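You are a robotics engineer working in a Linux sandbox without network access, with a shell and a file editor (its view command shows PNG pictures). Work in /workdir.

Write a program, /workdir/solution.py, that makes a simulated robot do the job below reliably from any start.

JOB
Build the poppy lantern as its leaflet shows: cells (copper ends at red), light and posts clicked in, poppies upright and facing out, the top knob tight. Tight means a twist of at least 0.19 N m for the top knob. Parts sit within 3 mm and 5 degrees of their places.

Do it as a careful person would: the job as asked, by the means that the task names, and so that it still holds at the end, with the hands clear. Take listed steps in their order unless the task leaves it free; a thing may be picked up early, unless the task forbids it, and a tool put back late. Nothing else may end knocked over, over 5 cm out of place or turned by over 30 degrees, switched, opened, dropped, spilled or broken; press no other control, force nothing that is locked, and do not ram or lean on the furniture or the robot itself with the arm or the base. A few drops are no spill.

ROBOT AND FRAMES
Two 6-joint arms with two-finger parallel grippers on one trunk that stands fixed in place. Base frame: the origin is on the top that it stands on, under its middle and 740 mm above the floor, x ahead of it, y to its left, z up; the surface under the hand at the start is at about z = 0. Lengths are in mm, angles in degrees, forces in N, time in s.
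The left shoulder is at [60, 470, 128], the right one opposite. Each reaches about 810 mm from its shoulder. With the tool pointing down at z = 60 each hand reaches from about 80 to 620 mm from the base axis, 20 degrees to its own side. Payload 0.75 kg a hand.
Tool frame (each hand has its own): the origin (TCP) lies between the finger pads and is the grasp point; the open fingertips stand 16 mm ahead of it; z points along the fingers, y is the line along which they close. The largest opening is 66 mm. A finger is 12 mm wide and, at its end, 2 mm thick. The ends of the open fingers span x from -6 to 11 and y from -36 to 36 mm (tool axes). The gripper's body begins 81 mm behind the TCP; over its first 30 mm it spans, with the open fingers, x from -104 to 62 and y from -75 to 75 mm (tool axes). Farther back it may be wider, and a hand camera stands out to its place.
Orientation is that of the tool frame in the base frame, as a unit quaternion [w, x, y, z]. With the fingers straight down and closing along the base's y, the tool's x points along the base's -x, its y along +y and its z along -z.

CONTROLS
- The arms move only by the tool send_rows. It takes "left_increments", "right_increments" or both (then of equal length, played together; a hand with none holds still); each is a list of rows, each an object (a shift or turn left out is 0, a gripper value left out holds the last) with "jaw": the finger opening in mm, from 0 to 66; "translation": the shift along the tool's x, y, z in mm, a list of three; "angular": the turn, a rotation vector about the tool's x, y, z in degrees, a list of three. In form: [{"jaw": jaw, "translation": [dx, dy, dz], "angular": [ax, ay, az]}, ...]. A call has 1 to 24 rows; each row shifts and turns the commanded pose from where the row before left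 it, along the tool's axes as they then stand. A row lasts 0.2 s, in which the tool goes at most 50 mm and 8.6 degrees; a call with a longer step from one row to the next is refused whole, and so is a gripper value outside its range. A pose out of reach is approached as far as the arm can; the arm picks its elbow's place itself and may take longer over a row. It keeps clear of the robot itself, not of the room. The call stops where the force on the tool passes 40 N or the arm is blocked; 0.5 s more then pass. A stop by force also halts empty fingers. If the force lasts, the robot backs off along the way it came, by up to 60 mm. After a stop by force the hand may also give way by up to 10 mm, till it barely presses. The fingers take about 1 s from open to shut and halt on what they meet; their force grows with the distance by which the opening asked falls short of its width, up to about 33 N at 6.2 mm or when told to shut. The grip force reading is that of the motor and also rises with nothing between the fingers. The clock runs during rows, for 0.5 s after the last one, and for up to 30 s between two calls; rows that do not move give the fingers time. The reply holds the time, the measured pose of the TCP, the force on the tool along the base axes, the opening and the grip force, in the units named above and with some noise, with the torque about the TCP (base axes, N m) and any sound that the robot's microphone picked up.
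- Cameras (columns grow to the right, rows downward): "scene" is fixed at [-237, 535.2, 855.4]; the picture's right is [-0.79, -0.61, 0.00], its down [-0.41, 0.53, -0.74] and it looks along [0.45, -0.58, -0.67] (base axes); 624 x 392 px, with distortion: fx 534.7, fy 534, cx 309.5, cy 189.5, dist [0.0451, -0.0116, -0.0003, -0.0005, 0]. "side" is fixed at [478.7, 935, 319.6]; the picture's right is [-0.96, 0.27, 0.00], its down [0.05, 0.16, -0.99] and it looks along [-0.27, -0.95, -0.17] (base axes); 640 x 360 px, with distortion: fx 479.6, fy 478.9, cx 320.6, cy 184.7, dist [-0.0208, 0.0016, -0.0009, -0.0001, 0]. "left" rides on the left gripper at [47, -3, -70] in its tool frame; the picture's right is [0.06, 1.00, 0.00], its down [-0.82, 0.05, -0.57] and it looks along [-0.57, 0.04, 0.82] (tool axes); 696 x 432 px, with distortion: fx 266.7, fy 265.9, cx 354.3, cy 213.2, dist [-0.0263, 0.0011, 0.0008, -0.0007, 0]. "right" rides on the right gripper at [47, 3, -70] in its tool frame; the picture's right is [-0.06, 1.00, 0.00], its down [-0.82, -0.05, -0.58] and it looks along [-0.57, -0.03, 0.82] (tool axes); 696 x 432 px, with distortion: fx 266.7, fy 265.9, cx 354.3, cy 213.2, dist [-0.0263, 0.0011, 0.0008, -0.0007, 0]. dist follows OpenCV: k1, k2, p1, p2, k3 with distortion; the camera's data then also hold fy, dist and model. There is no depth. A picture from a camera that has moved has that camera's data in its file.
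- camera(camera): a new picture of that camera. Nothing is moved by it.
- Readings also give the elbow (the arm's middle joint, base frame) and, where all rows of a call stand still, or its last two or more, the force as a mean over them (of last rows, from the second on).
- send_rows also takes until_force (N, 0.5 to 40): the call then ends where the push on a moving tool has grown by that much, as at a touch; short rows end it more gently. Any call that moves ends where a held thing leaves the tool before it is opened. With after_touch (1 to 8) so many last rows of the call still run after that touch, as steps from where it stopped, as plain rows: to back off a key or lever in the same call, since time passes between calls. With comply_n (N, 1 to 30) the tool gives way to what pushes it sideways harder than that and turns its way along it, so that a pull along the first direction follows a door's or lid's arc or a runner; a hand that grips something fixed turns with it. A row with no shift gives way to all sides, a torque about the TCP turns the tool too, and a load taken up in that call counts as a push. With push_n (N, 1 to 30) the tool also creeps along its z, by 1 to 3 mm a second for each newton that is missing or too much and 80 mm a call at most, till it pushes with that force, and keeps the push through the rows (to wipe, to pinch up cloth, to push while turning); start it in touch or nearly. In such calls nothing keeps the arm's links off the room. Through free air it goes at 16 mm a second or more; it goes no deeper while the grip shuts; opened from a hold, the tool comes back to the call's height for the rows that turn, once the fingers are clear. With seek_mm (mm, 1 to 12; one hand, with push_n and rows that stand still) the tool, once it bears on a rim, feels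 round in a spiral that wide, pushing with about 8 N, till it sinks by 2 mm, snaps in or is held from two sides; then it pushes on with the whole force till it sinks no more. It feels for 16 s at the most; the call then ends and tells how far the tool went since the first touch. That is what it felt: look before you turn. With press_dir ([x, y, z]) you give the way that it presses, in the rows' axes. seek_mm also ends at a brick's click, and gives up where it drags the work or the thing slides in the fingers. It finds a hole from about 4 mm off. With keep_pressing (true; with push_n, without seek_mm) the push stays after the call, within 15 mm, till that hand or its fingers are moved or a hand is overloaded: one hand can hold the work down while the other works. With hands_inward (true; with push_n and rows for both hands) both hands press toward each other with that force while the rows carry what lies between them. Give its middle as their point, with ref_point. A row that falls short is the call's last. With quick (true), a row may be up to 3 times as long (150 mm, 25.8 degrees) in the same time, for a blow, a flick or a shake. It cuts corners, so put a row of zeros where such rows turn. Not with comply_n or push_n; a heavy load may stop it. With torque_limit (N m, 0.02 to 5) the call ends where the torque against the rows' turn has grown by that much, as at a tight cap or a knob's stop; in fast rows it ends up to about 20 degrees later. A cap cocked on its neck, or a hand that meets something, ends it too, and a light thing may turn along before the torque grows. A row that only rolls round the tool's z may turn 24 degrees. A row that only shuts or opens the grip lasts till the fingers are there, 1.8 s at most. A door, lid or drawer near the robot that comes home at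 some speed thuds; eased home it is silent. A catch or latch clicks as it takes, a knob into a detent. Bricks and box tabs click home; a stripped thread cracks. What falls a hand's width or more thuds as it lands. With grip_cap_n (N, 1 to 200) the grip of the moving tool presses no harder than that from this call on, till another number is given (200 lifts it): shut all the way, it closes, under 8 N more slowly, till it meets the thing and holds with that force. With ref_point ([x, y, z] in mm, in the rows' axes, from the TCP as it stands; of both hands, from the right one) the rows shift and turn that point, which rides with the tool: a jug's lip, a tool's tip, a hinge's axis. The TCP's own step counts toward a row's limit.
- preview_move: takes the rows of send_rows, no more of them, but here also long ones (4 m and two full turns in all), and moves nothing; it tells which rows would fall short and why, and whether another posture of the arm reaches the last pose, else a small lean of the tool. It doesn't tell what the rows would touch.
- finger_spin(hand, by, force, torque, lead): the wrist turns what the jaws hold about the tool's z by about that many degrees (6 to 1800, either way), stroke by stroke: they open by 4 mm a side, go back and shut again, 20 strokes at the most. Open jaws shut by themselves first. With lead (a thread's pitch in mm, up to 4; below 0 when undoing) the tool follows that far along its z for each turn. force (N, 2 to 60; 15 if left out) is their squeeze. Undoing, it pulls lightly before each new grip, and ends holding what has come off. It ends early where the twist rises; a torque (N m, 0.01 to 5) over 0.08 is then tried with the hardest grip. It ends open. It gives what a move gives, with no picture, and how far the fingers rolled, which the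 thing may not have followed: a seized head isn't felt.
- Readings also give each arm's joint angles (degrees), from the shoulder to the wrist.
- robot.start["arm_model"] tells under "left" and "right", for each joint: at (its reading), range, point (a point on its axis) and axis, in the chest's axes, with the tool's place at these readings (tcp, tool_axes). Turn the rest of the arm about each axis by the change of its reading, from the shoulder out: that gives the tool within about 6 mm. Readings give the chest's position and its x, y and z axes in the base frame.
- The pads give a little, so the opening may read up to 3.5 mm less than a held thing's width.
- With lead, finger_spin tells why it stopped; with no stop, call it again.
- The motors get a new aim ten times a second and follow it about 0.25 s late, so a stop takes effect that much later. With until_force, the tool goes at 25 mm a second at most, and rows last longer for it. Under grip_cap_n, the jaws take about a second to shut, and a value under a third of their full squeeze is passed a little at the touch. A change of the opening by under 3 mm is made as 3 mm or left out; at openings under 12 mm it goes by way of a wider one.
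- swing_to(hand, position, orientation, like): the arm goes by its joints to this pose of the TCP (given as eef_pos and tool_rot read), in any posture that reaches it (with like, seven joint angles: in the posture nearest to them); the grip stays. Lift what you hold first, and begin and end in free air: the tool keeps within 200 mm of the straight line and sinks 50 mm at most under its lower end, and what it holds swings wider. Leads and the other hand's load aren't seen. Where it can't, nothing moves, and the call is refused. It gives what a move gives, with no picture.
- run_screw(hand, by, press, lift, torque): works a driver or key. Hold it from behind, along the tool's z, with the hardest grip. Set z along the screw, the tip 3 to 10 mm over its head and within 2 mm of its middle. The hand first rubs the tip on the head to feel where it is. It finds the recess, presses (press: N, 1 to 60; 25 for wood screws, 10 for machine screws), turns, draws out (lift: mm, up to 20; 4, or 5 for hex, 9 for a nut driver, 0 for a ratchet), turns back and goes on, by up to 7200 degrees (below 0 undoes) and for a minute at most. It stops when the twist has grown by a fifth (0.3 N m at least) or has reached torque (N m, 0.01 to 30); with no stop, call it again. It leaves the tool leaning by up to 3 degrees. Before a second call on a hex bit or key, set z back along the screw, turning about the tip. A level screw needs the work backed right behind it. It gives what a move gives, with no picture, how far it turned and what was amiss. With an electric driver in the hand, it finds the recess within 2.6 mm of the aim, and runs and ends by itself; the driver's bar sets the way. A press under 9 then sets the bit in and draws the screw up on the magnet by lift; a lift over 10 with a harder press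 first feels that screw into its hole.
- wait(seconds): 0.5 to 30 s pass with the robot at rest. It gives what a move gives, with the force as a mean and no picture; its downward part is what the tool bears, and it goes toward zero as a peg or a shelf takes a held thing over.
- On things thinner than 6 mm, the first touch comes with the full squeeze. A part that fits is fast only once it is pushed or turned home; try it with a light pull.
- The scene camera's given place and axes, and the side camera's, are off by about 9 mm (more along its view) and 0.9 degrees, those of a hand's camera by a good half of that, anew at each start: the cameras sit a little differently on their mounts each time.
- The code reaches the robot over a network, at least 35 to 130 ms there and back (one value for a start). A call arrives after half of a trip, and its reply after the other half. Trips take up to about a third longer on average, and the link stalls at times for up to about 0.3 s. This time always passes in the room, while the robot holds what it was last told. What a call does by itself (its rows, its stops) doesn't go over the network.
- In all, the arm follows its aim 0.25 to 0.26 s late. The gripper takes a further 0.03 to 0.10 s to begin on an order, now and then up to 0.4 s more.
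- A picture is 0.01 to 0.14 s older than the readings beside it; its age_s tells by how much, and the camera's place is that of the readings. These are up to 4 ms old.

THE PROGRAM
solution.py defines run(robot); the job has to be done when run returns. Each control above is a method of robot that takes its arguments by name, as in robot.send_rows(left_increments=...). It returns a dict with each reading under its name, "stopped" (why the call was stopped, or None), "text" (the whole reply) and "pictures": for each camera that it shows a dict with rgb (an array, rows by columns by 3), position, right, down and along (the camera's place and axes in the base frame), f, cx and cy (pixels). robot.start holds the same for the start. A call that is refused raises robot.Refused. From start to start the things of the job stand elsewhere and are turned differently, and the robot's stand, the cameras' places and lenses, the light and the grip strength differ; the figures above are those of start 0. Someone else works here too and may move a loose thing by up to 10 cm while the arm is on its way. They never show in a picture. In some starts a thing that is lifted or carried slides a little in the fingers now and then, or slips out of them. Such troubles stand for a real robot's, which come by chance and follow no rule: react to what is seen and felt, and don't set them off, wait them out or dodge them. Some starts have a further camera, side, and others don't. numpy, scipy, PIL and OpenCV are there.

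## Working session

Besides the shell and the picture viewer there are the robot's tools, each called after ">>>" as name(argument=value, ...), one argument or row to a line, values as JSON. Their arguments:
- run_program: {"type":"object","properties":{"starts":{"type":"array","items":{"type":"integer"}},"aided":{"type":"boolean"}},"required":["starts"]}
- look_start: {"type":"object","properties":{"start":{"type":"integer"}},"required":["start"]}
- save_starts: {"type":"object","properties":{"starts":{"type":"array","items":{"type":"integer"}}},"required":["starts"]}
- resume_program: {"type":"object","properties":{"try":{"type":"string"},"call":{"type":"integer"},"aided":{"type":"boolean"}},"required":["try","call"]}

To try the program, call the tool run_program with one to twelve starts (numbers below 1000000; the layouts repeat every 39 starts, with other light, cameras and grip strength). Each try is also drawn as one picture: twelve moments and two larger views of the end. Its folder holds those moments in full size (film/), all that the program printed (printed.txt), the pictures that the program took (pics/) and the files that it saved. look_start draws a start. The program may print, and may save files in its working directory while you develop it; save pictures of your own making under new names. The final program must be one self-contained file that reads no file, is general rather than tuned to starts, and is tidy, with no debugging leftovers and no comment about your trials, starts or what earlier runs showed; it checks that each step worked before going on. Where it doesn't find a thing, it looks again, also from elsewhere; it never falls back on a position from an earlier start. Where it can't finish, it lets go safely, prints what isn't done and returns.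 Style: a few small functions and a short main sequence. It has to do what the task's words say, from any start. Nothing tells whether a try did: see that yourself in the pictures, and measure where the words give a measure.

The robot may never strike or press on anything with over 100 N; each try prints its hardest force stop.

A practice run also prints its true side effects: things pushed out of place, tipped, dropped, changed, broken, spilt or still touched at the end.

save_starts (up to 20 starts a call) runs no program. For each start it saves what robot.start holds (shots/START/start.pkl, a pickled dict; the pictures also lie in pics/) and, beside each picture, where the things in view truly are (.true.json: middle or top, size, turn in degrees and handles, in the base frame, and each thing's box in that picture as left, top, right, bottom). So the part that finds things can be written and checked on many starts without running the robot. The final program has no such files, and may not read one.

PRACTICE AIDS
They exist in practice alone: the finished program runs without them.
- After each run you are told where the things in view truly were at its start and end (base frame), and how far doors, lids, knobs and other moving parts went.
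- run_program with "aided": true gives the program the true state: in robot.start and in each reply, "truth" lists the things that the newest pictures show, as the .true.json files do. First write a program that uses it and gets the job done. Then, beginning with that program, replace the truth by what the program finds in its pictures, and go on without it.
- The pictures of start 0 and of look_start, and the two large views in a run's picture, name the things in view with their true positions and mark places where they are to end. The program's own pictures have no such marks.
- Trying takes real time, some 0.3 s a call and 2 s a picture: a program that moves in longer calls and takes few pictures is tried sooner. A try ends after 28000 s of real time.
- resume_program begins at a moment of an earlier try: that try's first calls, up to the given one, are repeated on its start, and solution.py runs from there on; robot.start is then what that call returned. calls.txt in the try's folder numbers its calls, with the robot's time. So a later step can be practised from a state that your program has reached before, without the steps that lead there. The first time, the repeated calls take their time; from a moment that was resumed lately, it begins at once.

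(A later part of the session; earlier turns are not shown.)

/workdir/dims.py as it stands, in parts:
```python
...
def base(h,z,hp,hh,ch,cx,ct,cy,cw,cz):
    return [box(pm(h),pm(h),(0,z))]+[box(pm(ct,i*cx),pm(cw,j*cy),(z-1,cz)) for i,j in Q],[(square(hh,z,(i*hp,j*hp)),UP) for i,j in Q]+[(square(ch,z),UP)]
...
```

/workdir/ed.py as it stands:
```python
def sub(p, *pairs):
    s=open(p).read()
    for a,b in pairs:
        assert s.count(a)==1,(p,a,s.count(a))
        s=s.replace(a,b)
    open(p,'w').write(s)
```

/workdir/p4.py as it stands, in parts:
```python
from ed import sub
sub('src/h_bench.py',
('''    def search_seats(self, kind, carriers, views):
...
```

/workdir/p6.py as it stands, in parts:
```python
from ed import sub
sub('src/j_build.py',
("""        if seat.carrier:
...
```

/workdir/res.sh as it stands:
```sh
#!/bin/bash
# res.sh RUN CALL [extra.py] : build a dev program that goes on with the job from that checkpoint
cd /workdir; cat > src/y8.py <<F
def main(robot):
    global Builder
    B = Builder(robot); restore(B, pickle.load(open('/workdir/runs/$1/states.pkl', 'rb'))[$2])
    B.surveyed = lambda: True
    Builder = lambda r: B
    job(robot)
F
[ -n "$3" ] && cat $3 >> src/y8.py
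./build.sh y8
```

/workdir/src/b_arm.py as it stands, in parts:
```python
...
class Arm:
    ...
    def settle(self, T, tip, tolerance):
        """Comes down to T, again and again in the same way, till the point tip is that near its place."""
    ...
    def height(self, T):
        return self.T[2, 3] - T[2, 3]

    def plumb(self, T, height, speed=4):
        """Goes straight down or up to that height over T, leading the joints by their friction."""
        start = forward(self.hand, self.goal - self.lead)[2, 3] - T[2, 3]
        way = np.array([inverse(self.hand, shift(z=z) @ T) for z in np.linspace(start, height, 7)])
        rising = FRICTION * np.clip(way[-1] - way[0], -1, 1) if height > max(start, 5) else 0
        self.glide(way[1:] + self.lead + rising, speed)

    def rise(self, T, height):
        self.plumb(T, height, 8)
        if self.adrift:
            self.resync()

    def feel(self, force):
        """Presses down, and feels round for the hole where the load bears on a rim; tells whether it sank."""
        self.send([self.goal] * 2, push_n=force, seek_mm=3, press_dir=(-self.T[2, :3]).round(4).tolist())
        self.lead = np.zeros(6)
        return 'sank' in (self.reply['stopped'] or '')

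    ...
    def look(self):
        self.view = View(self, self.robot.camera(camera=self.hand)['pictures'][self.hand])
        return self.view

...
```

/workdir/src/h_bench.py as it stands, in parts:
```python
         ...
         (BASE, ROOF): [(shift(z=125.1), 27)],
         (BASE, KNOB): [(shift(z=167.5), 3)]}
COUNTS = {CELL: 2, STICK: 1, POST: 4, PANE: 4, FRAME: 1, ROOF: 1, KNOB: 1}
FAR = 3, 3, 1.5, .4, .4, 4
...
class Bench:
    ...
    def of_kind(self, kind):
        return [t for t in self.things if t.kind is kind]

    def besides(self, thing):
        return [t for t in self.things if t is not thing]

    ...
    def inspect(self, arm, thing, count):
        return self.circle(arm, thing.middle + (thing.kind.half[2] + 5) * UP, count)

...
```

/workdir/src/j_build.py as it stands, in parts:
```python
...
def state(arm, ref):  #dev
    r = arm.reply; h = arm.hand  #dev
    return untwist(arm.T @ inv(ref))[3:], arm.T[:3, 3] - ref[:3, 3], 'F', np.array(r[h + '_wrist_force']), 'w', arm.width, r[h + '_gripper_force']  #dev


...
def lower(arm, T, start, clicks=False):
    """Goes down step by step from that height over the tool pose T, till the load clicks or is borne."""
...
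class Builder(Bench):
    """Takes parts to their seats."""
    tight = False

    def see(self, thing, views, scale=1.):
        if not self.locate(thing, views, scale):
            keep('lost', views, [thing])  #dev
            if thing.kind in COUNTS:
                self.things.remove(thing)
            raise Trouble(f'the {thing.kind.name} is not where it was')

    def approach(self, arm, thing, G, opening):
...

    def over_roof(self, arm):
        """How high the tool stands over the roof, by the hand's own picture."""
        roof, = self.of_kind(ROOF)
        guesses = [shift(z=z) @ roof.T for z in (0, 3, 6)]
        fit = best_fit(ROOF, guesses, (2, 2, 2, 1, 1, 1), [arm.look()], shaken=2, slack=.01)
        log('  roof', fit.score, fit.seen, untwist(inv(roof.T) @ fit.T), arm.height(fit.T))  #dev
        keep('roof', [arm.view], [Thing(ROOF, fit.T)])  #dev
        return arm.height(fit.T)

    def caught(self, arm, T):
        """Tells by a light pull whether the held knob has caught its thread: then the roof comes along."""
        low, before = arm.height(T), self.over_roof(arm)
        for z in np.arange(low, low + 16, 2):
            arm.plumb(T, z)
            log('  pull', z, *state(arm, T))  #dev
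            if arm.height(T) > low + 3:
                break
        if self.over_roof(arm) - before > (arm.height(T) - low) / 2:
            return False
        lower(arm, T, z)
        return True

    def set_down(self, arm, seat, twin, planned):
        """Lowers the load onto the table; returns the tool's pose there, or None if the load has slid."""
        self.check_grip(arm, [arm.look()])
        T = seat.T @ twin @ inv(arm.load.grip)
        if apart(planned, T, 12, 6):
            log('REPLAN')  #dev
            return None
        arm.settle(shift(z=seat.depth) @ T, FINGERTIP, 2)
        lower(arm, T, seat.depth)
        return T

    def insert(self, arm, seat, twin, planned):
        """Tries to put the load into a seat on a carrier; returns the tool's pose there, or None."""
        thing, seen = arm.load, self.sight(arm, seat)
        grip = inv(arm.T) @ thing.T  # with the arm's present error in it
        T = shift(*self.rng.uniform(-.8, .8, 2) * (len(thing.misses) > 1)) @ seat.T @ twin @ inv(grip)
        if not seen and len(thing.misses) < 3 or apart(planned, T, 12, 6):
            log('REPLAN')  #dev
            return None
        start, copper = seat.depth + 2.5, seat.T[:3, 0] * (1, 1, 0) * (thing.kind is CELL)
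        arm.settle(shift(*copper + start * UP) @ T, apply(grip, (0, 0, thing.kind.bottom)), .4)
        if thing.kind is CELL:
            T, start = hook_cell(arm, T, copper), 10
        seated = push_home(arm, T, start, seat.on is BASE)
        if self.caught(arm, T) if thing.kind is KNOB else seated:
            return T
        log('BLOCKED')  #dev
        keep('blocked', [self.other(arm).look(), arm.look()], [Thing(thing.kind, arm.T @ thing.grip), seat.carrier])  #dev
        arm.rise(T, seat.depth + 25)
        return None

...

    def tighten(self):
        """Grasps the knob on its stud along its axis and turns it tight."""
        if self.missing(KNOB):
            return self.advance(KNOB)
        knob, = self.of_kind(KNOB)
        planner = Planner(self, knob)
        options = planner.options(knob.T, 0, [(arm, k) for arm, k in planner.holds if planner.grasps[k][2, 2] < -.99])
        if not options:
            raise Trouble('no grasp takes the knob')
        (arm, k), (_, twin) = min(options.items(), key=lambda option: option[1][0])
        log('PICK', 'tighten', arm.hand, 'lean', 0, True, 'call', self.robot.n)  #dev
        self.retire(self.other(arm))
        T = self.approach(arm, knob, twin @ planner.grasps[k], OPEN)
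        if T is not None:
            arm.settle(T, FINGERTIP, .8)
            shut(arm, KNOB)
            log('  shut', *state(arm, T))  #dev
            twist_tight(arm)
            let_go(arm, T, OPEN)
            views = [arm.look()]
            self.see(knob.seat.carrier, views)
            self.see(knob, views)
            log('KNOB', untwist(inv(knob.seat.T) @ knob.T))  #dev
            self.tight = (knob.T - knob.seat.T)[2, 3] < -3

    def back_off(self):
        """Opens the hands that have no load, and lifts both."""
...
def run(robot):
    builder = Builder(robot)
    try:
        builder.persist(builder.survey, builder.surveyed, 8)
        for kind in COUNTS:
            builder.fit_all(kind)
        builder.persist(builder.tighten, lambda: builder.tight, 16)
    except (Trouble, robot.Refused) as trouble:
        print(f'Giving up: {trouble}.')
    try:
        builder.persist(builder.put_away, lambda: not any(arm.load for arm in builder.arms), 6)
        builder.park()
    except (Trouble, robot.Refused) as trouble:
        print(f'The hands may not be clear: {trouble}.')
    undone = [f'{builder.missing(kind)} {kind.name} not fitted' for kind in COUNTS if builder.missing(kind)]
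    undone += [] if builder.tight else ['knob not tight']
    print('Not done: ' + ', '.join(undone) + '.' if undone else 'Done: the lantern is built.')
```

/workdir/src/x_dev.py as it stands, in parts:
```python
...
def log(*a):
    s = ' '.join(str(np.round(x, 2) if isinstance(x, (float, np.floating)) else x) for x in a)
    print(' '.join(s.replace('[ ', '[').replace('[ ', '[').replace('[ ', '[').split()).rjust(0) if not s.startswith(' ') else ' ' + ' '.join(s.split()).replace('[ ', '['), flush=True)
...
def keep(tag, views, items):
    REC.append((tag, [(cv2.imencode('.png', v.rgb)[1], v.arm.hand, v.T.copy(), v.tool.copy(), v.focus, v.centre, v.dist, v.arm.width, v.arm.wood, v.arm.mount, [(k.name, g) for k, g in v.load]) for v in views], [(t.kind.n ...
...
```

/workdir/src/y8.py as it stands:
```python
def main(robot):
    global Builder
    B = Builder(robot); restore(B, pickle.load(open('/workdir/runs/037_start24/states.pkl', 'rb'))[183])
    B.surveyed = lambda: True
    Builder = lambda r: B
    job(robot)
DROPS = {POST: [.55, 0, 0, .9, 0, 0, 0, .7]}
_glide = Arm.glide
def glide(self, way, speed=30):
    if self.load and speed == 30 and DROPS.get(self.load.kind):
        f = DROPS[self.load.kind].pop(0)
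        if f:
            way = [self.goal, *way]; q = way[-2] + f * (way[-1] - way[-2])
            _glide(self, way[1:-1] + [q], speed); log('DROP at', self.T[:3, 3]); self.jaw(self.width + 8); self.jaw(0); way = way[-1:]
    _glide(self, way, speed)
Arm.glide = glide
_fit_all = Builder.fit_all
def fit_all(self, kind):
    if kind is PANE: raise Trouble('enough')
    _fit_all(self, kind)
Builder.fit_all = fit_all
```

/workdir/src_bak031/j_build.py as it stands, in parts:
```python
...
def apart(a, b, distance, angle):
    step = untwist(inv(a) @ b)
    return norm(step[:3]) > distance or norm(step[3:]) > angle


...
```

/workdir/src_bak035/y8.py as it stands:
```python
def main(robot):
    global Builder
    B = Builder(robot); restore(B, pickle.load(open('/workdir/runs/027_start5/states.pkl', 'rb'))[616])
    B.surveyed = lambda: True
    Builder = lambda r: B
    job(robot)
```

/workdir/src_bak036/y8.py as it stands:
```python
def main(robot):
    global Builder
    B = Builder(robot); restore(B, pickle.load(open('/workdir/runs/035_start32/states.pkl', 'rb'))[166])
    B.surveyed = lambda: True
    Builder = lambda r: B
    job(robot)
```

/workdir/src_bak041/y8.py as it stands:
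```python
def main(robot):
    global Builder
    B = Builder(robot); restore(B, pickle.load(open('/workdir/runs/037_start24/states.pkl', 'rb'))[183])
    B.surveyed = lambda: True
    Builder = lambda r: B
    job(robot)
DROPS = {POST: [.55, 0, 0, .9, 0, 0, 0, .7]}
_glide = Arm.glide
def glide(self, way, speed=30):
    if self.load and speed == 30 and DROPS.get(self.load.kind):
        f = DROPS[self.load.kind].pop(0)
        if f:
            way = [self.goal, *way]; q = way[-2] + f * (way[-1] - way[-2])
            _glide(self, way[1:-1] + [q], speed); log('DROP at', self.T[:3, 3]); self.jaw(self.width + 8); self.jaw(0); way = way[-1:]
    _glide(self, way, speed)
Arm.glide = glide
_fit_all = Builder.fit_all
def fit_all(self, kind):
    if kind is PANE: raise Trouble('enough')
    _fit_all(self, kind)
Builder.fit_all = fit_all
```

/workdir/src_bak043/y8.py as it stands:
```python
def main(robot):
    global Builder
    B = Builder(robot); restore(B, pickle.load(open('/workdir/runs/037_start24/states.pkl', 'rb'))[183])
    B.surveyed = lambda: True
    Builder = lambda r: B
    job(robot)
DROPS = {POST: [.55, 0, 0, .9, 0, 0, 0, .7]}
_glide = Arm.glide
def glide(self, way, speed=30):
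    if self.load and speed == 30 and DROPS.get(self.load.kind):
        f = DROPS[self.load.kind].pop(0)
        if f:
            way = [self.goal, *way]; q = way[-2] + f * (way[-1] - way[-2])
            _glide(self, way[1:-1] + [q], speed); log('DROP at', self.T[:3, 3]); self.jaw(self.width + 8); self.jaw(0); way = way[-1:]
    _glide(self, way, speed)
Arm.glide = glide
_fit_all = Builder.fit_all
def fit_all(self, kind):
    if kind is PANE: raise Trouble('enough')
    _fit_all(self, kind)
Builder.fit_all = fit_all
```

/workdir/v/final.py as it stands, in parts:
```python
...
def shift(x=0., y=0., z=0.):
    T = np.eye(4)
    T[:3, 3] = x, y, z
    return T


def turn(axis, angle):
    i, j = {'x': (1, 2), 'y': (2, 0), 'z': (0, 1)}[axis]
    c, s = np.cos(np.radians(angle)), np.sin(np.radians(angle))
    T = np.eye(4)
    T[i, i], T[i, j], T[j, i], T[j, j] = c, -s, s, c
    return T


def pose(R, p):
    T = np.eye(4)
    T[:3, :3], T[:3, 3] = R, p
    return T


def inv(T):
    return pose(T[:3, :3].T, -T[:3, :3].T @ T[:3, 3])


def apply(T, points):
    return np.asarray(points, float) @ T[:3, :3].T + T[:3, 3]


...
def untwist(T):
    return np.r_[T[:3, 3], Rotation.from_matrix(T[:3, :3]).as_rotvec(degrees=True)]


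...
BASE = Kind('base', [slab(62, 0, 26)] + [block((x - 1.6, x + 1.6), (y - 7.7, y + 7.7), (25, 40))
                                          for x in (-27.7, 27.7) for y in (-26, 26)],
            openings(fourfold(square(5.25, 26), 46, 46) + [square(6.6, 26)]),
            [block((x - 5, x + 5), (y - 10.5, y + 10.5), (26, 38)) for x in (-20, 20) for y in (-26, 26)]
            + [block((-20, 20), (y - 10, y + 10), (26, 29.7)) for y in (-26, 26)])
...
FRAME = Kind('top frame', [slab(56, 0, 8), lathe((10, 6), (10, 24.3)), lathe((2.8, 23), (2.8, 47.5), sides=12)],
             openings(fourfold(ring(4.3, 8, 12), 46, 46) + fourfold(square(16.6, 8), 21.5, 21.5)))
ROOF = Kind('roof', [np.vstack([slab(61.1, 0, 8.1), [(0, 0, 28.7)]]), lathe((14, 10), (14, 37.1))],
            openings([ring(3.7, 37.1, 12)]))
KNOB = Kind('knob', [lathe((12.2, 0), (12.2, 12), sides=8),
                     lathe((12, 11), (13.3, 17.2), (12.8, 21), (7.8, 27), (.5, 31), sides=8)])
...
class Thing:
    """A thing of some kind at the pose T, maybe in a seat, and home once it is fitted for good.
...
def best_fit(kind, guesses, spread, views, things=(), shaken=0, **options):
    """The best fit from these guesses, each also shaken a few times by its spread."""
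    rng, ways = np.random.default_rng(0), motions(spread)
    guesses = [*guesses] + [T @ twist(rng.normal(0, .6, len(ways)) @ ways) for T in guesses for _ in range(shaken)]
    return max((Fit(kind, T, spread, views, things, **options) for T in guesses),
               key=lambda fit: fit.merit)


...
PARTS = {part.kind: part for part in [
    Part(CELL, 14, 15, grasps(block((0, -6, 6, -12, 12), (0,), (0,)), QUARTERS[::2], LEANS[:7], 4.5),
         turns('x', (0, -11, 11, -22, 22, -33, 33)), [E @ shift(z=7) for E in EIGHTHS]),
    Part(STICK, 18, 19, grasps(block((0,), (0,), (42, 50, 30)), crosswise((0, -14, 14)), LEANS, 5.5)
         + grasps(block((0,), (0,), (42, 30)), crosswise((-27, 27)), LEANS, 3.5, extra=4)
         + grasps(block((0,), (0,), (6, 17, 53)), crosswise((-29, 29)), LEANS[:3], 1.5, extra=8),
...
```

```bash
cd /workdir; grep -n "PICK knob" -A150 runs/050_start136/printed.txt | cut -c1-190 | tail -150
```

```text
682:PICK knob left lean 15.21 True call 738
683- locate knob 0.71 45.29 [0.2 -0.06 -2.77 -0.19 -0.11 -0.89]
684- settle [-3.49 -0.25 -8.78] [-0.17 0.74 0.38 -0.39 -0.29 0.5 ]
685- settle [-1.46 -0.56 -4.3 ] [-0.18 0.5 -0.05 0.06 0.04 0.06]
686- settle [-0.88 0.49 -2.41] [-0. 0.25 -0.01 -0.1 0.18 0.1 ]
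687- settle [-1.6 -1.28 0.56] [-0.21 -0.08 0.02 -0.03 0.07 -0.36]
688- settle [-0.42 -0.12 -1.62] [-0.07 0.21 -0.06 0.09 0.07 -0.18]
689- locate knob 0.73 81.17 [0.33 -0.25 -0.6 -0.13 -0.06 0.03]
690- down [0.01 -0.03 -0.1 ] [1.4 0.36 0.21] F [1.2 -2. 4.5] w 34.9 0.2
691- shut [-0.11 0.01 -0.01] [1.39 0.46 -0.09] F [-2.9 2. 5.1] w 24.6 32.9
692- up [0.67 0.49 -0.02] [0.11 2.8 -5.2 ] F [0.9 -1.1 -8.1] w 24.6 32.7
693- grip 0.63 50.0 [0.33 -0.75 0.3 -2.12 -0.88 0.44]
694- fine 0.63 50.0 [0.4 -0.79 0.27 -2.22 -0.88 0.48]
695-PLACE lean 12.85 True call 754
696- locate base 0.61 913.74 [-0.37 0.53 -0.24 0.12 -0.25 -0.1 ]
697- wide 0.61 912.95 [-0.18 0.61 -0.22 0.18 -0.33 -0.09]
698- anchor right 0.6 775.69 [1.13 0.64 0.67 0.13 0. 0.12]
699- anchor left 0.68 139.36 [-1.16 -0.69 -0.5 -0.01 -0.03 -0.15]
700- grip 0.62 89.17 [0.02 0.14 0.09 -0.15 -0.03 -0.04]
701- fine 0.62 87.24 [0.07 0.16 0.1 -0.12 0.02 0.04]
702- settle [-4.05 -1.19 -6.24] [-0.28 0.51 0.24 -0.4 0.03 0.13]
703- settle [-1.16 -0.33 -4.26] [0. 0.19 0.45 -0.32 -0.31 0.16]
704- settle [-0.08 0.71 -2.95] [0.05 0.11 0.33 -0.06 -0.08 0.12]
705- settle [-1.4 -0.93 -0.87] [-0.06 0.14 -0.06 -0.29 0. 0.08]
706- settle [-0.61 0.34 1.03] [-0.01 -0.19 0.12 -0.09 -0. 0.12]
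707- settle [2.11 1.56 -6.33] [0.15 0.27 0.66 0.29 -0.35 0.39]
708- settle [1.24 2.12 -6.42] [0.12 0.26 0.68 0.21 -0.14 0.13]
709- settle [3.89 1.63 -6.13] [0.31 0.6 0.05 0.33 0.09 0.21]
710- settle [1.03 0.62 -6.14] [0.11 0.38 0.46 0.04 -0.27 0.35]
711- settle [1.49 0.35 -6.24] [0.14 0.59 0.12 0.04 -0.04 -0.11]
712- settle [2.12 0.42 -6.04] [0.19 0.53 0.19 0.07 -0.16 0.01]
713- settle [1.85 0.87 -6.04] [0.25 0.61 0.04 -0.09 0.13 0.32]
714- z 2.5 [-0.92 -0.43 0.08] [-1.66 -0.93 11.6 ] F [2.7 -7.4 19.6] w 24.6 33.3
715- roof 0.73 141.52 [0.37 -2.58 7.26 -0.14 0.25 -3.27] 67.24
716- pull 11.75 [0.09 -0.05 -0.02] [-1.16 -1.11 11.77] F [-7.5 14.9 -0.2] w 24.6 32.9
717- pull 13.75 [0.26 -0.03 -0.11] [-1.16 -1.2 11.88] F [-6.9 15.6 -1.7] w 24.6 32.4
718- pull 15.75 [0.56 0.17 -0.12] [-0.96 -1.2 11.9 ] F [-7.7 15.4 -5. ] w 24.6 32.9
719- pull 17.75 [0.73 0.17 -0.37] [-0.77 -0.99 12.01] F [-7.9 15.9 -7.2] w 24.6 33.5
720- pull 19.75 [0.89 0.19 -0.36] [-0.66 -0.89 12.02] F [-4. 8.2 -3.3] w 24.6 32.3
721- pull 21.75 [1.2 0.28 -0.04] [2.21 1.61 12.66] F [-9. 17.5 -9.5] w 24.6 33.0
722- pull 23.75 [1.2 0.28 -0.04] [2.61 1.61 14.45] F [-8.2 17.7 -8.5] w 24.6 33.0
723- pull 25.75 [1.27 0.37 -0.04] [2.42 1.8 16.16] F [-8.1 18.2 -9.8] w 24.6 33.4
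724- roof 0.74 140.19 [-3.31 0.71 11.71 -0.38 0.7 -3.44] 67.24
725- z 22.75 [1.2 0.28 -0.04] [2.71 1.21 14.25] F [1.2 -2.9 4. ] w 24.6 32.8
726- z 19.75 [1.11 0.35 -0.05] [3. 0.72 12.34] F [1.4 -3.3 4.5] w 24.6 32.9
727- z 16.75 [0.81 0.14 -0.04] [3.11 0.21 11.72] F [6.1 -13.8 13.4] w 24.6 33.1
728- open [1.03 0.26 0.04] [3.09 0.64 7.74] F [2.2 -6.6 4.9] w 34.4 0.1
729-PICK tighten right lean 0 True call 791
730- locate base 0.38 136.01 [-5.24 -0.73 -0.34 -0.19 -0.1 -3.23]
731- wide 0.7 140.75 [-1.57 1.73 4.25 0.06 0.34 -3.25]
732- locate knob 0.71 49.92 [0.55 1.01 0.91 0.01 -0.02 7.2 ]
733- settle [-0.06 0.1 1.19] [-0.03 0.04 -0.3 0.11 0.22 0.14]
734- locate knob 0.68 102.63 [0.12 0.04 0.64 -0.03 0.14 0.74]
735- settle [0.52 0.55 0.34] [-0.03 0.16 -0.33 0.01 0.13 -0.28]
736- shut [-0.47 0.28 -0.25] [-0.62 -0.16 -3.05] F [-0.5 -1.5 1.2] w 22.9 33.4
737- stroke [269.66 -27.08 190.05] 24.1 0.3
738- stroke [269.26 -26.89 190.14] 24.1 1.5
739- stroke [271.57 -27.46 191.16] 23.5 0.8
740- stroke [270.68 -27.97 191.85] 24.6 1.3
741- stroke [270.28 -27.97 191.66] 24.6 2.4
742- stroke [269.78 -27.87 191.95] 24.6 -0.7
743- stroke [270.18 -28.17 192.15] 24.6 0.6
744- roll -20.63 0.94 0.11 24.6 6.1
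745- stroke [270.48 -27.97 192.46] 24.6 1.2
746- roll 105.05 1.25 0.12 24.6 2.1
747- roll 125.94 2.36 0.31 24.6 5.3
748- roll 129.75 2.55 0.41 24.6 9.4
749- open [-0.24 -0.08 -129.88] [-1.23 0.83 -3.55] F [1.8 4.2 2.7] w 65.9 0.2
750- locate base 0.2 140.58 [3.11 1.1 0.32 -0.08 0.17 5.57]
751- wide 0.2 140.53 [3.4 1.15 0.35 -0.05 0.02 5.51]
752- wide 0.22 132.58 [2.35 1.69 0.48 0.05 0.15 20.04]
753-Setback: the base is not where it was.
754- locate base 0.47 1648.19 [1.9 -0.95 -1.7 -0.14 -0.09 3.28]
755- wide 0.47 1650.89 [1.85 -0.98 -1.79 -0.17 -0.01 3.28]
756- wide 0.47 1647.27 [1.8 -1.19 -2.82 -0.28 -0.05 3.24]
757- locate stand 0.74 1090.83 [0.24 0.61 -0.13 0.15 -0.24 -0.14]
758- locate rack 0.77 799.13 [-0.62 1.1 -1.88 -0.32 0.28 0.12]
759-wall [200. -621. 450.] 0.0 [0. 0. 1.] 0.0
760-beyond [475. 500. 140.] 0.0 [0. 0. 1.] 0.0
761-base [269.96 -27.76 23.96] -101.12 [-0. 0. 1.] 0.0
762-stand [276.31 -226.74 7.58] 0.37 [-0. -0. 1.] 0.0
763-rack [223.96 125.59 8.21] 6.7 [-0. 0.01 1. ] 0.0
764-leaflet [600.49 -36.46 127.87] 0.34 [0.49 0. 0.87] 0.0
765-PICK tighten right lean 0 True call 962
766- locate base 0.2 138.74 [-2.32 0.2 -0.49 -0.16 -0.02 -0.46]
767- wide 0.22 141.64 [-1.15 0.66 0.33 -0.06 -0.17 -4.26]
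768- wide 0.23 138.5 [0.45 1.35 0.21 0.13 -0.14 -8.97]
769- locate knob 0.66 43.91 [1.43 -1.47 -9.7 0.03 -0.11 14.39]
770- settle [-0.51 -0.43 0.62] [-0.06 -0.08 0.02 0.22 0.12 0.08]
771- locate knob 0.62 61.92 [-0.28 -0.13 -0.64 0.05 0.02 -0.06]
772- settle [-0.79 0.39 -0.7 ] [0.06 0.28 -0.33 0.1 0.36 0.15]
773- settle [0.6 -0.7 0.38] [-0.1 -0.45 0.65 -0. -0.6 -0.11]
774- settle [0.1 -0.25 0.99] [0.02 -0.11 -0.01 -0.1 0.03 -0.15]
775- shut [-0.19 0.15 -0.42] [-0.17 0.25 -1.9 ] F [-2.2 -7.3 -0.6] w 24.6 33.0
776- roll 5.21 3.09 0.46 24.1 5.4
777- open [-0.42 0.34 -20.19] [-1.17 0.14 -3.31] F [-0.9 -1.2 1. ] w 65.7 0.0
778- locate base 0.19 135.24 [1.66 0.48 0.16 -0.04 0.17 5.24]
779- wide 0.21 136.45 [0.5 0.76 0.23 -0.04 -0.12 14.54]
780- wide 0.61 140.68 [4.68 3.41 -0.59 0.23 -0.45 28.76]
781- locate knob 0.57 41.71 [-3.91 -0.84 1.48 -0.09 -0.02 0.77]
782- wide 0.64 38.22 [-4.54 0.1 -1.05 0.05 -0.01 1.2 ]
783-KNOB [-2.19 -2.06 -9.84 0.12 0.04 23.46]
784-Done: the lantern is built.
785-CELL [246.0, -26.0, 37.0] 1 [30.0, 45.0] -98.0
786-CELL [297.0, -34.0, 37.0] 27 [27.0, 47.0] -99.0
787-                                                                                          
788-                                                                                          
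789-                                                                                          
790-                                                                                          
791-                                                                                          
792-                                                                                          
793-                                                                                          
794-                                                                                          
795-                                                                                          
796-                                                                                          
797-                                                                                          
798-                                                                                          
799-                                                                                          
800-                                                                                          
801-                                                                                          
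802-                                                                                          
803-                                                                                          
804-                                                                                          
805-                                                                                          
806-                                                                                          
807-                                                                                          
808-                                                                                          
809-                                                                                          
810-                                                                                          
811-                                                                                          
812-                                                                                          
813-                                                                                          
814-                                                                                          
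815-                                                                                          
816-                                                                                          
```

```bash
cd /workdir; cp -r src src_bak050; grep -n "def apart" -A6 src/a_math.py; grep -n "def best_fit" -A22 src/e_vision.py; grep -n "def wide_fit" -A14 src/e_vision.py; python - <<'P'
import glob,re
pos=[]
for f in glob.glob('runs/0[345]*/printed.txt'):
    on=False
    for l in open(f):
        if l.startswith('PICK'): on='knob' in l; pl=False
        if l.startswith('PLACE'): pl=True
        if on and pl and l.strip().startswith('settle'):
            n=[float(x) for x in re.findall(r'-?\d+\.?\d*',l)]; pos.append(n[2])
import numpy as np
print(len(pos), np.percentile(pos,[0,5,50,95,99,100]))
P
grep -n "PICK knob\|PLACE" runs/050_start*/printed.txt | grep -A1 "PICK knob"; cat src/e1.txt src/e3.txt
```

```text
63:def apart(a, b, distance, angle):
64-    step = untwist(inv(a) @ b)
65-    return norm(step[:3]) > distance or norm(step[3:]) > angle
66-
67-
68-def heading(v):
69-    return np.degrees(np.arctan2(v[1], v[0]))
211 [-7.67  -5.745 -0.07   2.16   3.963  4.59 ]
runs/050_start121/printed.txt:576:PICK knob right lean 14.85 True call 616
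runs/050_start121/printed.txt:587:PLACE lean 13.91 True call 630
--
runs/050_start125/printed.txt:545:PICK knob right lean 0.18 True call 573
runs/050_start125/printed.txt:554:PLACE lean 0.12 True call 584
--
runs/050_start130/printed.txt:617:PICK knob right lean 14.89 True call 658
runs/050_start130/printed.txt:627:PLACE lean 12.84 True call 670
--
runs/050_start131/printed.txt:594:PICK knob left lean 45.14 True call 630
runs/050_start131/printed.txt:605:PLACE lean 46.97 True call 644
--
runs/050_start135/printed.txt:587:PICK knob right lean 0.25 True call 610
runs/050_start135/printed.txt:600:PLACE lean 2.33 True call 627
--
runs/050_start136/printed.txt:682:PICK knob left lean 15.21 True call 738
runs/050_start136/printed.txt:695:PLACE lean 12.85 True call 754
--
runs/050_start138/printed.txt:598:PICK knob right lean 29.86 True call 634
runs/050_start138/printed.txt:608:PLACE lean 31.02 True call 647
--
runs/050_start140/printed.txt:533:PICK knob right lean 0.22 True call 556
runs/050_start140/printed.txt:542:PLACE lean 1.27 True call 567
OFFS = [(3.5, 0), (0, -3.2), (-2, 2)]
_push = push_home
def push_home(arm, T, start, press):
    if OFFS:
        T[:2, 3] += OFFS.pop(0); arm.settle(shift(z=start) @ T, FINGERTIP, .4)
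    return _push(arm, T, start, press)
DROPS = {POST: [.55, 0, 0, .9, 0, 0, 0, .7]}
_glide = Arm.glide
def glide(self, way, speed=30):
    if self.load and speed == 30 and DROPS.get(self.load.kind):
        f = DROPS[self.load.kind].pop(0)
        if f:
            way = [self.goal, *way]; q = way[-2] + f * (way[-1] - way[-2])
            _glide(self, way[1:-1] + [q], speed); log('DROP at', self.T[:3, 3]); self.jaw(self.width + 8); self.jaw(0); way = way[-1:]
    _glide(self, way, speed)
Arm.glide = glide
_fit_all = Builder.fit_all
def fit_all(self, kind):
    if kind is PANE: raise Trouble('enough')
    _fit_all(self, kind)
Builder.fit_all = fit_all
```

```bash
cd /workdir; cat > /tmp/e.py <<'P'
from ed import sub
sub('src/h_bench.py', ("(BASE, KNOB): [(shift(z=167.5), 3)]}", "(BASE, KNOB): [(shift(z=167.5), 8)]}"))
sub('src/j_build.py',
('''    def over_roof(self, arm):
        """How high the tool stands over the roof, by the hand's own picture."""
        roof, = self.of_kind(ROOF)
        guesses = [shift(z=z) @ roof.T for z in (0, 3, 6)]
        fit = best_fit(ROOF, guesses, (2, 2, 2, 1, 1, 1), [arm.look()], shaken=2, slack=.01)
''', '''    def roof_pose(self, arm):
        """Where the roof, which may be raised, is in the hand's own picture."""
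        roof, = self.of_kind(ROOF)
        guesses = [shift(z=z) @ roof.T for z in (0, 3, 6, 9)]
        fit = best_fit(ROOF, guesses, (2, 2, 2, 1, 1, 1), [arm.look()], shaken=2, slack=.01)
'''),
('''        return arm.height(fit.T)

''', '''        return fit.T

'''),
("low, before = arm.height(T), self.over_roof(arm)", "low, before = arm.height(T), arm.height(self.roof_pose(arm))"),
("if self.over_roof(arm) - before >", "if arm.height(self.roof_pose(arm)) - before >"),
('''        lower(arm, T, z)
        return True

''', '''        lower(arm, T, z)
        return True

    def reseat_top(self, arm, T):
        """Feels the frame, which hangs on the held knob, back onto the posts if it is off; returns the tool's pose."""
        roof, = self.of_kind(ROOF)
        for _ in range(5):
            seen = self.roof_pose(arm)
            if not apart(roof.T, seen, 4, 3):
                break
            T = roof.T @ inv(seen) @ arm.T
            log('RESEAT')  #dev
            arm.rise(arm.T, 6)
            arm.settle(shift(z=13) @ T, apply(inv(T), roof.T[:3, 3]), .5)
            lower(arm, T, 13)
            if arm.height(T) > 3.5:
                arm.plumb(T, arm.height(T) - 1.5)
                arm.feel(PARTS[FRAME].press)
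                log('  seek', *state(arm, T))  #dev
        return T

'''),
('''        if self.caught(arm, T) if thing.kind is KNOB else seated:
            return T
''', '''        if thing.kind is KNOB and self.caught(arm, T):
            return self.reseat_top(arm, T)
        if thing.kind is not KNOB and seated:
            return T
'''),
('''    def tighten(self):
''', '''    def top_sits(self, arm):
        """Tells by pictures from all round whether the roof lies right over the base."""
        (base,), (roof,), (knob,) = map(self.of_kind, (BASE, ROOF, KNOB))
        views = self.inspect(arm, knob, 4)
        below, above = (best_fit(t.kind, [t.T], FAR, views, self.besides(t), shaken=8) for t in (base, roof))
        log('TOP', below.score, below.seen, above.score, above.seen, untwist(inv(below.T @ roof.seat.place) @ above.T))  #dev
        keep('top', views, [Thing(BASE, below.T), Thing(ROOF, above.T)])  #dev
        return min(below.score, above.score) > .5 and not apart(below.T @ roof.seat.place, above.T, 3.5, 4)

    def tighten(self):
'''),
('''            self.tight = (knob.T - knob.seat.T)[2, 3] < -3
''', '''            self.tight = (knob.T - knob.seat.T)[2, 3] < -3
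            self.askew = not self.top_sits(arm)
'''),
("    tight = False\n", "    tight = askew = False\n"),
("    undone += [] if builder.tight else ['knob not tight']\n", "    undone += ['knob not tight'] * (not builder.tight) + ['top not right on the posts'] * builder.askew\n"),
)
P
python /tmp/e.py; grep -n "def best_fit" -A22 src/*.py | cut -c1-170;  grep -n "def wide_fit" -A14 src/*.py | cut -c1-170
cat > src/e4.txt <<'P'
_reseat = Builder.reseat_top
def reseat_top(self, arm, T):
    """Experiment: lift the top off the pegs and set it down askew, to try the recovery."""
    if not hasattr(self, 'tried'):
        self.tried = True
        roof, = self.of_kind(ROOF); c = roof.T[:3, 3]
        r = np.random.default_rng(int(abs(c[0]) * 100)); a = r.uniform(0, 6.28)
        U = shift(*c + 3.5 * np.array([np.cos(a), np.sin(a), 0])) @ turn('z', r.choice([-3, 3])) @ shift(*-c) @ T
        log('EXPERIMENT', untwist(inv(roof.T) @ self.roof_pose(arm)))
        arm.plumb(T, 18); arm.plumb(U, 17); lower(arm, U, 17)
    return _reseat(self, arm, T)
Builder.reseat_top = reseat_top
P
./res.sh 050_start136 738 src/e4.txt
```

```text
src/f_find.py:108:def best_fit(kind, guesses, spread, views, things=(), shaken=0, **options):
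src/f_find.py-109-    """The best fit from these guesses, each also shaken a few times by its spread."""
src/f_find.py-110-    rng, ways = np.random.default_rng(0), motions(spread)
src/f_find.py-111-    guesses = [*guesses] + [T @ twist(rng.normal(0, .6, len(ways)) @ ways) for T in guesses for _ in range(shaken)]
src/f_find.py-112-    return max((Fit(kind, T, spread, views, things, **options) for T in guesses),
src/f_find.py-113-               key=lambda fit: fit.merit)
src/f_find.py-114-
src/f_find.py-115-
src/f_find.py-116-def wide_fit(kind, guesses, spread, views, things, reach, **options):
src/f_find.py-117-    """The best fit from the few of many guesses that look best at a first glance."""
src/f_find.py-118-    rough = [Fit(kind, T, spread, views, things, (reach,), **options) for T in guesses]
src/f_find.py-119-    return best_fit(kind, [fit.T for fit in sorted(rough, key=lambda fit: -fit.merit)[:10]], spread, views, things,
src/f_find.py-120-                    shaken=1, **options)
src/f_find.py-121-
src/f_find.py-122-
src/f_find.py-123-def find(kind, chart, things, count=1, riders=()):
src/f_find.py-124-    """Up to count things of this kind in the chart's pictures, apart from those known; riders may stand on them."""
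src/f_find.py-125-    look, found = LOOKS[kind], []
src/f_find.py-126-    for match, place in chart.places_like(look, count + 2):
src/f_find.py-127-        if match > .5:
src/f_find.py-128-            guesses = [place @ rest for rest in look.rests]
src/f_find.py-129-            blockers = things + [Thing(rider, place @ T) for rider, T in riders]
src/f_find.py-130-            views = best_views(kind, guesses[0], chart.views, blockers)
src/f_find.py:116:def wide_fit(kind, guesses, spread, views, things, reach, **options):
src/f_find.py-117-    """The best fit from the few of many guesses that look best at a first glance."""
src/f_find.py-118-    rough = [Fit(kind, T, spread, views, things, (reach,), **options) for T in guesses]
src/f_find.py-119-    return best_fit(kind, [fit.T for fit in sorted(rough, key=lambda fit: -fit.merit)[:10]], spread, views, things,
src/f_find.py-120-                    shaken=1, **options)
src/f_find.py-121-
src/f_find.py-122-
src/f_find.py-123-def find(kind, chart, things, count=1, riders=()):
src/f_find.py-124-    """Up to count things of this kind in the chart's pictures, apart from those known; riders may stand on them."""
src/f_find.py-125-    look, found = LOOKS[kind], []
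src/f_find.py-126-    for match, place in chart.places_like(look, count + 2):
src/f_find.py-127-        if match > .5:
src/f_find.py-128-            guesses = [place @ rest for rest in look.rests]
src/f_find.py-129-            blockers = things + [Thing(rider, place @ T) for rider, T in riders]
src/f_find.py-130-            views = best_views(kind, guesses[0], chart.views, blockers)
```

>>> resume_program(
  try="050_start136",
  call=738,
  aided=true,
)

```text
start 136: the program ran to its end; ended at 1740 s after 212 calls; force stops 0; side effects: none; picture: runs/051_start136/film.png
truly, at the start (base frame, mm): lantern base middle [271.0, -31.0, 21.0], turned -98.0 degrees; poppy pane middle [179.0, 122.0, 52.0], turned -86.0 degrees; poppy pane middle [215.0, 125.0, 52.0], turned -86.0 degrees; poppy pane middle [256.0, 127.0, 52.0], turned -86.0 degrees; poppy pane middle [292.0, 130.0, 52.0], turned -86.0 degrees; top frame middle [447.0, -198.0, 24.0], turned -174.0 degrees; lantern roof middle [436.0, -53.0, 19.0], turned -83.0 degrees; lantern cell middle [114.0, -133.0, 7.0], turned -18.0 degrees; lantern cell middle [285.0, -199.0, 16.0], turned -102.0 degrees; light stick middle [194.0, -263.0, 11.0], turned 0.0 degrees; grooved post middle [330.0, -166.0, 65.0], turned -90.0 degrees; grooved post middle [330.0, -205.0, 65.0], turned -90.0 degrees; grooved post middle [330.0, -244.0, 65.0], turned -90.0 degrees; grooved post middle [330.0, -283.0, 65.0], turned -90.0 degrees; top knob middle [438.0, 92.0, 15.0], turned -105.0 degrees; panel rack middle [236.0, 126.0, 10.0], turned -86.0 degrees
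truly, at the end (base frame, mm): lantern base middle [272.0, -30.0, 21.0], turned -98.0 degrees; poppy pane middle [226.0, -23.0, 74.0], turned -98.0 degrees; poppy pane middle [266.0, -75.0, 74.0], turned -8.0 degrees; poppy pane middle [279.0, 16.0, 74.0], turned 172.0 degrees; poppy pane middle [318.0, -36.0, 74.0], turned 82.0 degrees; top frame middle [272.0, -30.0, 146.0], turned 171.0 degrees; lantern roof middle [271.0, -29.0, 145.0], turned -99.0 degrees; lantern cell middle [246.0, -26.0, 37.0], turned -97.0 degrees; lantern cell middle [298.0, -34.0, 37.0], turned -98.0 degrees; light stick middle [272.0, -30.0, 52.0], turned -6.0 degrees; grooved post middle [311.0, -82.0, 73.0], turned -98.0 degrees; grooved post middle [324.0, 9.0, 73.0], turned -98.0 degrees; grooved post middle [220.0, -69.0, 73.0], turned -98.0 degrees; grooved post middle [233.0, 22.0, 73.0], turned -8.0 degrees; top knob middle [272.0, -30.0, 178.0], turned -153.0 degrees; motor driver middle [326.0, 385.0, 22.0], turned -90.0 degrees
```

```bash
cd /workdir; grep -v '^ *$' runs/051_start136/printed.txt | cut -c1-170
```

```text
PICK knob left lean 15.21 True call 2
 CALL 6 preview_move None
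 locate knob 0.72 45.28 [0.56 0.03 -2.39 -0.22 -0.11 -0.95]
 settle [-4.18 -1.12 -9.39] [-0.4 0.85 0.31 -0.01 -0.25 -0.09]
 settle [-0.93 0.05 -3.24] [0.02 0.32 0.05 -0.28 -0.04 0.37]
 settle [-0.81 0.73 -1.94] [0.05 0.09 0.21 -0.2 -0.07 0.26]
 settle [-0.99 -0.17 -0.14] [-0.03 0.04 -0.09 -0.21 0.28 0.3 ]
 locate knob 0.73 79.4 [0.11 -0.11 -0.79 -0.14 -0.06 0.65]
 down [-0.05 -0.09 -0.08] [1.43 0.69 1.03] F [0.9 -1.2 3.6] w 34.9 0.0
 shut [0.08 -0.13 -0.17] [1.23 0.7 0.44] F [-2. 1. 5.1] w 24.6 32.8
 up [0.73 0.39 -0.09] [0.74 2.74 -5.19] F [1.9 -1.3 -8.3] w 24.6 33.2
 grip 0.63 50.0 [0.38 -0.79 0.55 -2.32 -1.02 0.44]
 fine 0.63 50.0 [0.48 -0.81 0.52 -2.37 -1.14 0.48]
PLACE lean 12.61 True call 17
 locate base 0.64 970.53 [-0.34 0.25 -0.2 0.09 -0.19 -0.19]
 anchor right 0.63 829.44 [0.97 0.4 0.37 -0.08 -0.02 0.08]
 anchor left 0.71 140.67 [-1.07 -0.43 -0.48 0.03 -0.07 -0.07]
 grip 0.56 84.68 [-0.02 -0.04 -0.04 0.46 0.08 -0.15]
 fine 0.56 84.68 [0.01 -0.05 -0.07 0.47 0.06 -0.09]
 settle [-3.53 -0.79 -7.65] [-0.16 0.47 0.57 -0.55 -0.19 0.4 ]
 settle [-1.24 -0.72 -1.87] [-0.04 0.19 0.02 -0.28 -0.02 0.08]
 settle [-0.58 -0.41 -1.47] [-0.03 0.14 0.03 -0.12 -0.03 -0.01]
 settle [0.16 0.47 -2.86] [0.01 0.08 0.37 0.07 -0.2 0.03]
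 settle [-0.11 -0.69 -0.37] [0.04 0.39 -0.6 -0.19 0.45 0.04]
 settle [-1.07 -0.04 -0.57] [-0.16 -0.12 0.31 0.13 -0.2 -0.14]
 settle [-0.52 0.26 -1.06] [-0.08 0.11 -0.02 0.1 0.16 -0.07]
 z 7.5 [-0.01 -0.07 0.02] [0.81 -0.14 8.57] F [1.2 -2. 4.7] w 24.6 32.8
 z 4.5 [0.06 0. -0.15] [0.49 -0.32 4.57] F [-2.6 2.1 2.3] w 24.6 32.9
 z 1.5 [-0.26 -0.02 -0. ] [0.99 -1.02 3.64] F [5. -11.3 12.9] w 24.6 32.3
 roof 0.73 161.41 [-0.71 0.77 -0.72 -0.21 0.15 -0.5 ] 67.86
 pull 3.64 [-0.26 -0.02 -0. ] [0.99 -1.02 3.74] F [3.3 -7.9 7.7] w 24.6 33.5
 pull 5.64 [-0.26 -0.02 -0. ] [0.89 -0.82 3.75] F [-0.8 2.9 -0.4] w 24.6 33.2
 pull 7.64 [-0.02 0.08 -0.1 ] [0.58 -0.22 3.67] F [-4.7 7.4 -4.6] w 24.6 33.0
 pull 9.64 [0.2 0.19 -0.1 ] [0.19 0.58 4.59] F [-7.3 13.2 -8.4] w 24.6 33.0
 pull 11.64 [0.53 0.23 -0.18] [0.5 0.28 7.11] F [-8.3 16.7 -8.4] w 24.6 33.1
 roof 0.72 136.31 [-1.48 -0.02 2.63 -0.03 -0.22 -0.08] 67.97
 z 8.64 [0.46 0.14 -0.18] [1.09 -0.01 5.1 ] F [2.1 -5.5 3.9] w 24.6 33.0
 z 5.64 [0.28 0.12 -0.16] [1.59 -0.71 3.88] F [1.8 -6. 6.4] w 24.6 32.7
 z 2.64 [0.06 0. -0.15] [1.68 -1.11 3.46] F [4.8 -11.4 13.9] w 24.6 33.2
 roof 0.74 161.35 [-0.72 1.23 -0.77 -0.23 0.2 -0.05] 67.72
EXPERIMENT [-0.72 1.23 -0.77 -0.23 0.2 -0.05]
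 z 14 [0.87 0.51 -0.31] [1.55 -2.93 4.14] F [8.9 -22.6 6.4] w 24.6 33.4
 z 11 [0.48 0.36 -0.31] [1.55 -2.94 4.01] F [7.4 -19.5 8.4] w 24.6 33.2
 z 8 [-0.08 0.19 -0.29] [1.45 -2.95 3.77] F [8.8 -20.2 9.9] w 24.6 33.1
 z 5 [-0.14 0.1 -0.28] [1.45 -3.15 3.67] F [6.8 -16.7 10.5] w 24.6 32.8
 z 2 [-0.6 -0.15 -0.34] [1.35 -3.16 3.53] F [7.3 -17.8 13.1] w 24.6 33.2
 roof 0.73 165.6 [-1.52 -0.26 -0.88 -0.19 0.13 -0.08] 67.9
 open [0.24 -0.3 3.1 ] [0.7 2.9 1.21] F [-2.4 6.1 -1.4] w 34.4 0.0
PICK tighten right lean 0 True call 57
 locate base 0.74 141.4 [-0.72 -0.87 -0.28 -0.21 0.09 0.22]
 locate knob 0.66 48.62 [0.9 0.54 -2.06 -0.03 -0.06 5.48]
 settle [0.49 0.39 0.04] [-0.07 0.21 -0.35 0.08 0.19 -0.11]
 locate knob 0.65 85.64 [0.1 0.08 0.63 -0. -0.04 1.83]
 settle [1.17 0.01 2.06] [-0.1 -0.18 -0.1 -0.07 -0.09 -0. ]
 settle [-1.19 -0.03 -1.71] [0.15 0.1 0.16 -0.05 0.03 0.08]
 settle [-0.59 0.22 -0.73] [0.04 0.04 0.07 0.08 -0.04 -0.12]
 shut [-0.03 -0.01 -0.32] [0.07 0.06 -0.67] F [-3.8 -7.9 0. ] w 24.6 33.3
 stroke [267.97 -28.22 185.15] 23.3 -0.6
 stroke [268.16 -27.73 183.75] 22.7 -0.2
 stroke [268.76 -28.02 183.46] 23.3 -0.4
 stroke [268.86 -27.82 183.36] 22.7 3.1
 stroke [267.87 -28.43 182.96] 24.4 2.2
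 stroke [267.87 -28.22 184.45] 24.4 1.2
 stroke [267.67 -28.63 184.36] 24.4 -0.1
 stroke [268.97 -28.42 184.95] 24.4 3.6
 roll 13.67 2.09 0.33 24.4 2.8
 roll 17.4 2.36 0.37 24.4 5.1
 open [-0.44 -0.04 -19.97] [0.76 0.05 -3.38] F [0.6 0.9 1.4] w 65.9 0.1
 locate base 0.74 140.84 [0.35 0.2 0.01 -0.1 0.25 -0.69]
 locate knob 0.7 35.62 [-0.41 0.04 -5.39 0.01 0.1 -13.23]
KNOB [0.59 0.62 -6.83 -0.01 0. -5.92]
TOP 0.6 182.45 0.72 719.61 [-1.38 -1.3 -0.69 0.2 -0.12 -0.64]
Done: the lantern is built.
CELL [246.0, -26.0, 37.0] 1 [30.0, 45.0] -97.0
CELL [298.0, -34.0, 37.0] 27 [27.0, 47.0] -98.0
```

```bash
cd /workdir; sed -i 's/arm.plumb(T, 18); arm.plumb(U, 17); lower(arm, U, 17)/arm.plumb(T, 32, 8); log("up", *state(arm, T)); arm.plumb(U, 24); log("aside", *state(arm, T)); lower(arm, U, 24)/' src/e4.txt; ./res.sh 050_start136 738 src/e4.txt
```

```text
(no output)
```

>>> resume_program(
  try="050_start136",
  call=738,
  aided=true,
)

```text
start 136: the program ran to its end; ended at 1779 s after 231 calls; force stops 0; side effects: none; picture: runs/052_start136/film.png
truly, at the start (base frame, mm): lantern base middle [271.0, -31.0, 21.0], turned -98.0 degrees; poppy pane middle [179.0, 122.0, 52.0], turned -86.0 degrees; poppy pane middle [215.0, 125.0, 52.0], turned -86.0 degrees; poppy pane middle [256.0, 127.0, 52.0], turned -86.0 degrees; poppy pane middle [292.0, 130.0, 52.0], turned -86.0 degrees; top frame middle [447.0, -198.0, 24.0], turned -174.0 degrees; lantern roof middle [436.0, -53.0, 19.0], turned -83.0 degrees; lantern cell middle [114.0, -133.0, 7.0], turned -18.0 degrees; lantern cell middle [285.0, -199.0, 16.0], turned -102.0 degrees; light stick middle [194.0, -263.0, 11.0], turned 0.0 degrees; grooved post middle [330.0, -166.0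, 65.0], turned -90.0 degrees; grooved post middle [330.0, -205.0, 65.0], turned -90.0 degrees; grooved post middle [330.0, -244.0, 65.0], turned -90.0 degrees; grooved post middle [330.0, -283.0, 65.0], turned -90.0 degrees; top knob middle [438.0, 92.0, 15.0], turned -105.0 degrees; panel rack middle [236.0, 126.0, 10.0], turned -86.0 degrees
truly, at the end (base frame, mm): lantern base middle [272.0, -30.0, 21.0], turned -98.0 degrees; poppy pane middle [226.0, -23.0, 74.0], turned -98.0 degrees; poppy pane middle [266.0, -75.0, 74.0], turned -8.0 degrees; lantern roof middle [272.0, -29.0, 145.0], turned -99.0 degrees; grooved post middle [311.0, -82.0, 73.0], turned -98.0 degrees; grooved post middle [220.0, -69.0, 73.0], turned -98.0 degrees; grooved post middle [233.0, 22.0, 73.0], turned -8.0 degrees; top knob middle [272.0, -30.0, 178.0], turned -159.0 degrees; motor driver middle [326.0, 385.0, 22.0], turned -90.0 degrees; motor driver middle [326.0, 425.0, 22.0], turned -90.0 degrees; heater relay middle [280.0, 385.0, 20.0], turned -90.0 degrees; heat sink middle [280.0, 425.0, 19.0], turned -90.0 degrees; motor driver middle [280.0, 345.0, 22.0], turned -90.0 degrees; motor driver middle [326.0, 345.0, 22.0], turned -90.0 degrees; motor driver middle [326.0, 465.0, 22.0], turned -90.0 degrees; red blade fuse middle [234.0, 385.0, 20.0], turned -90.0 degrees
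```

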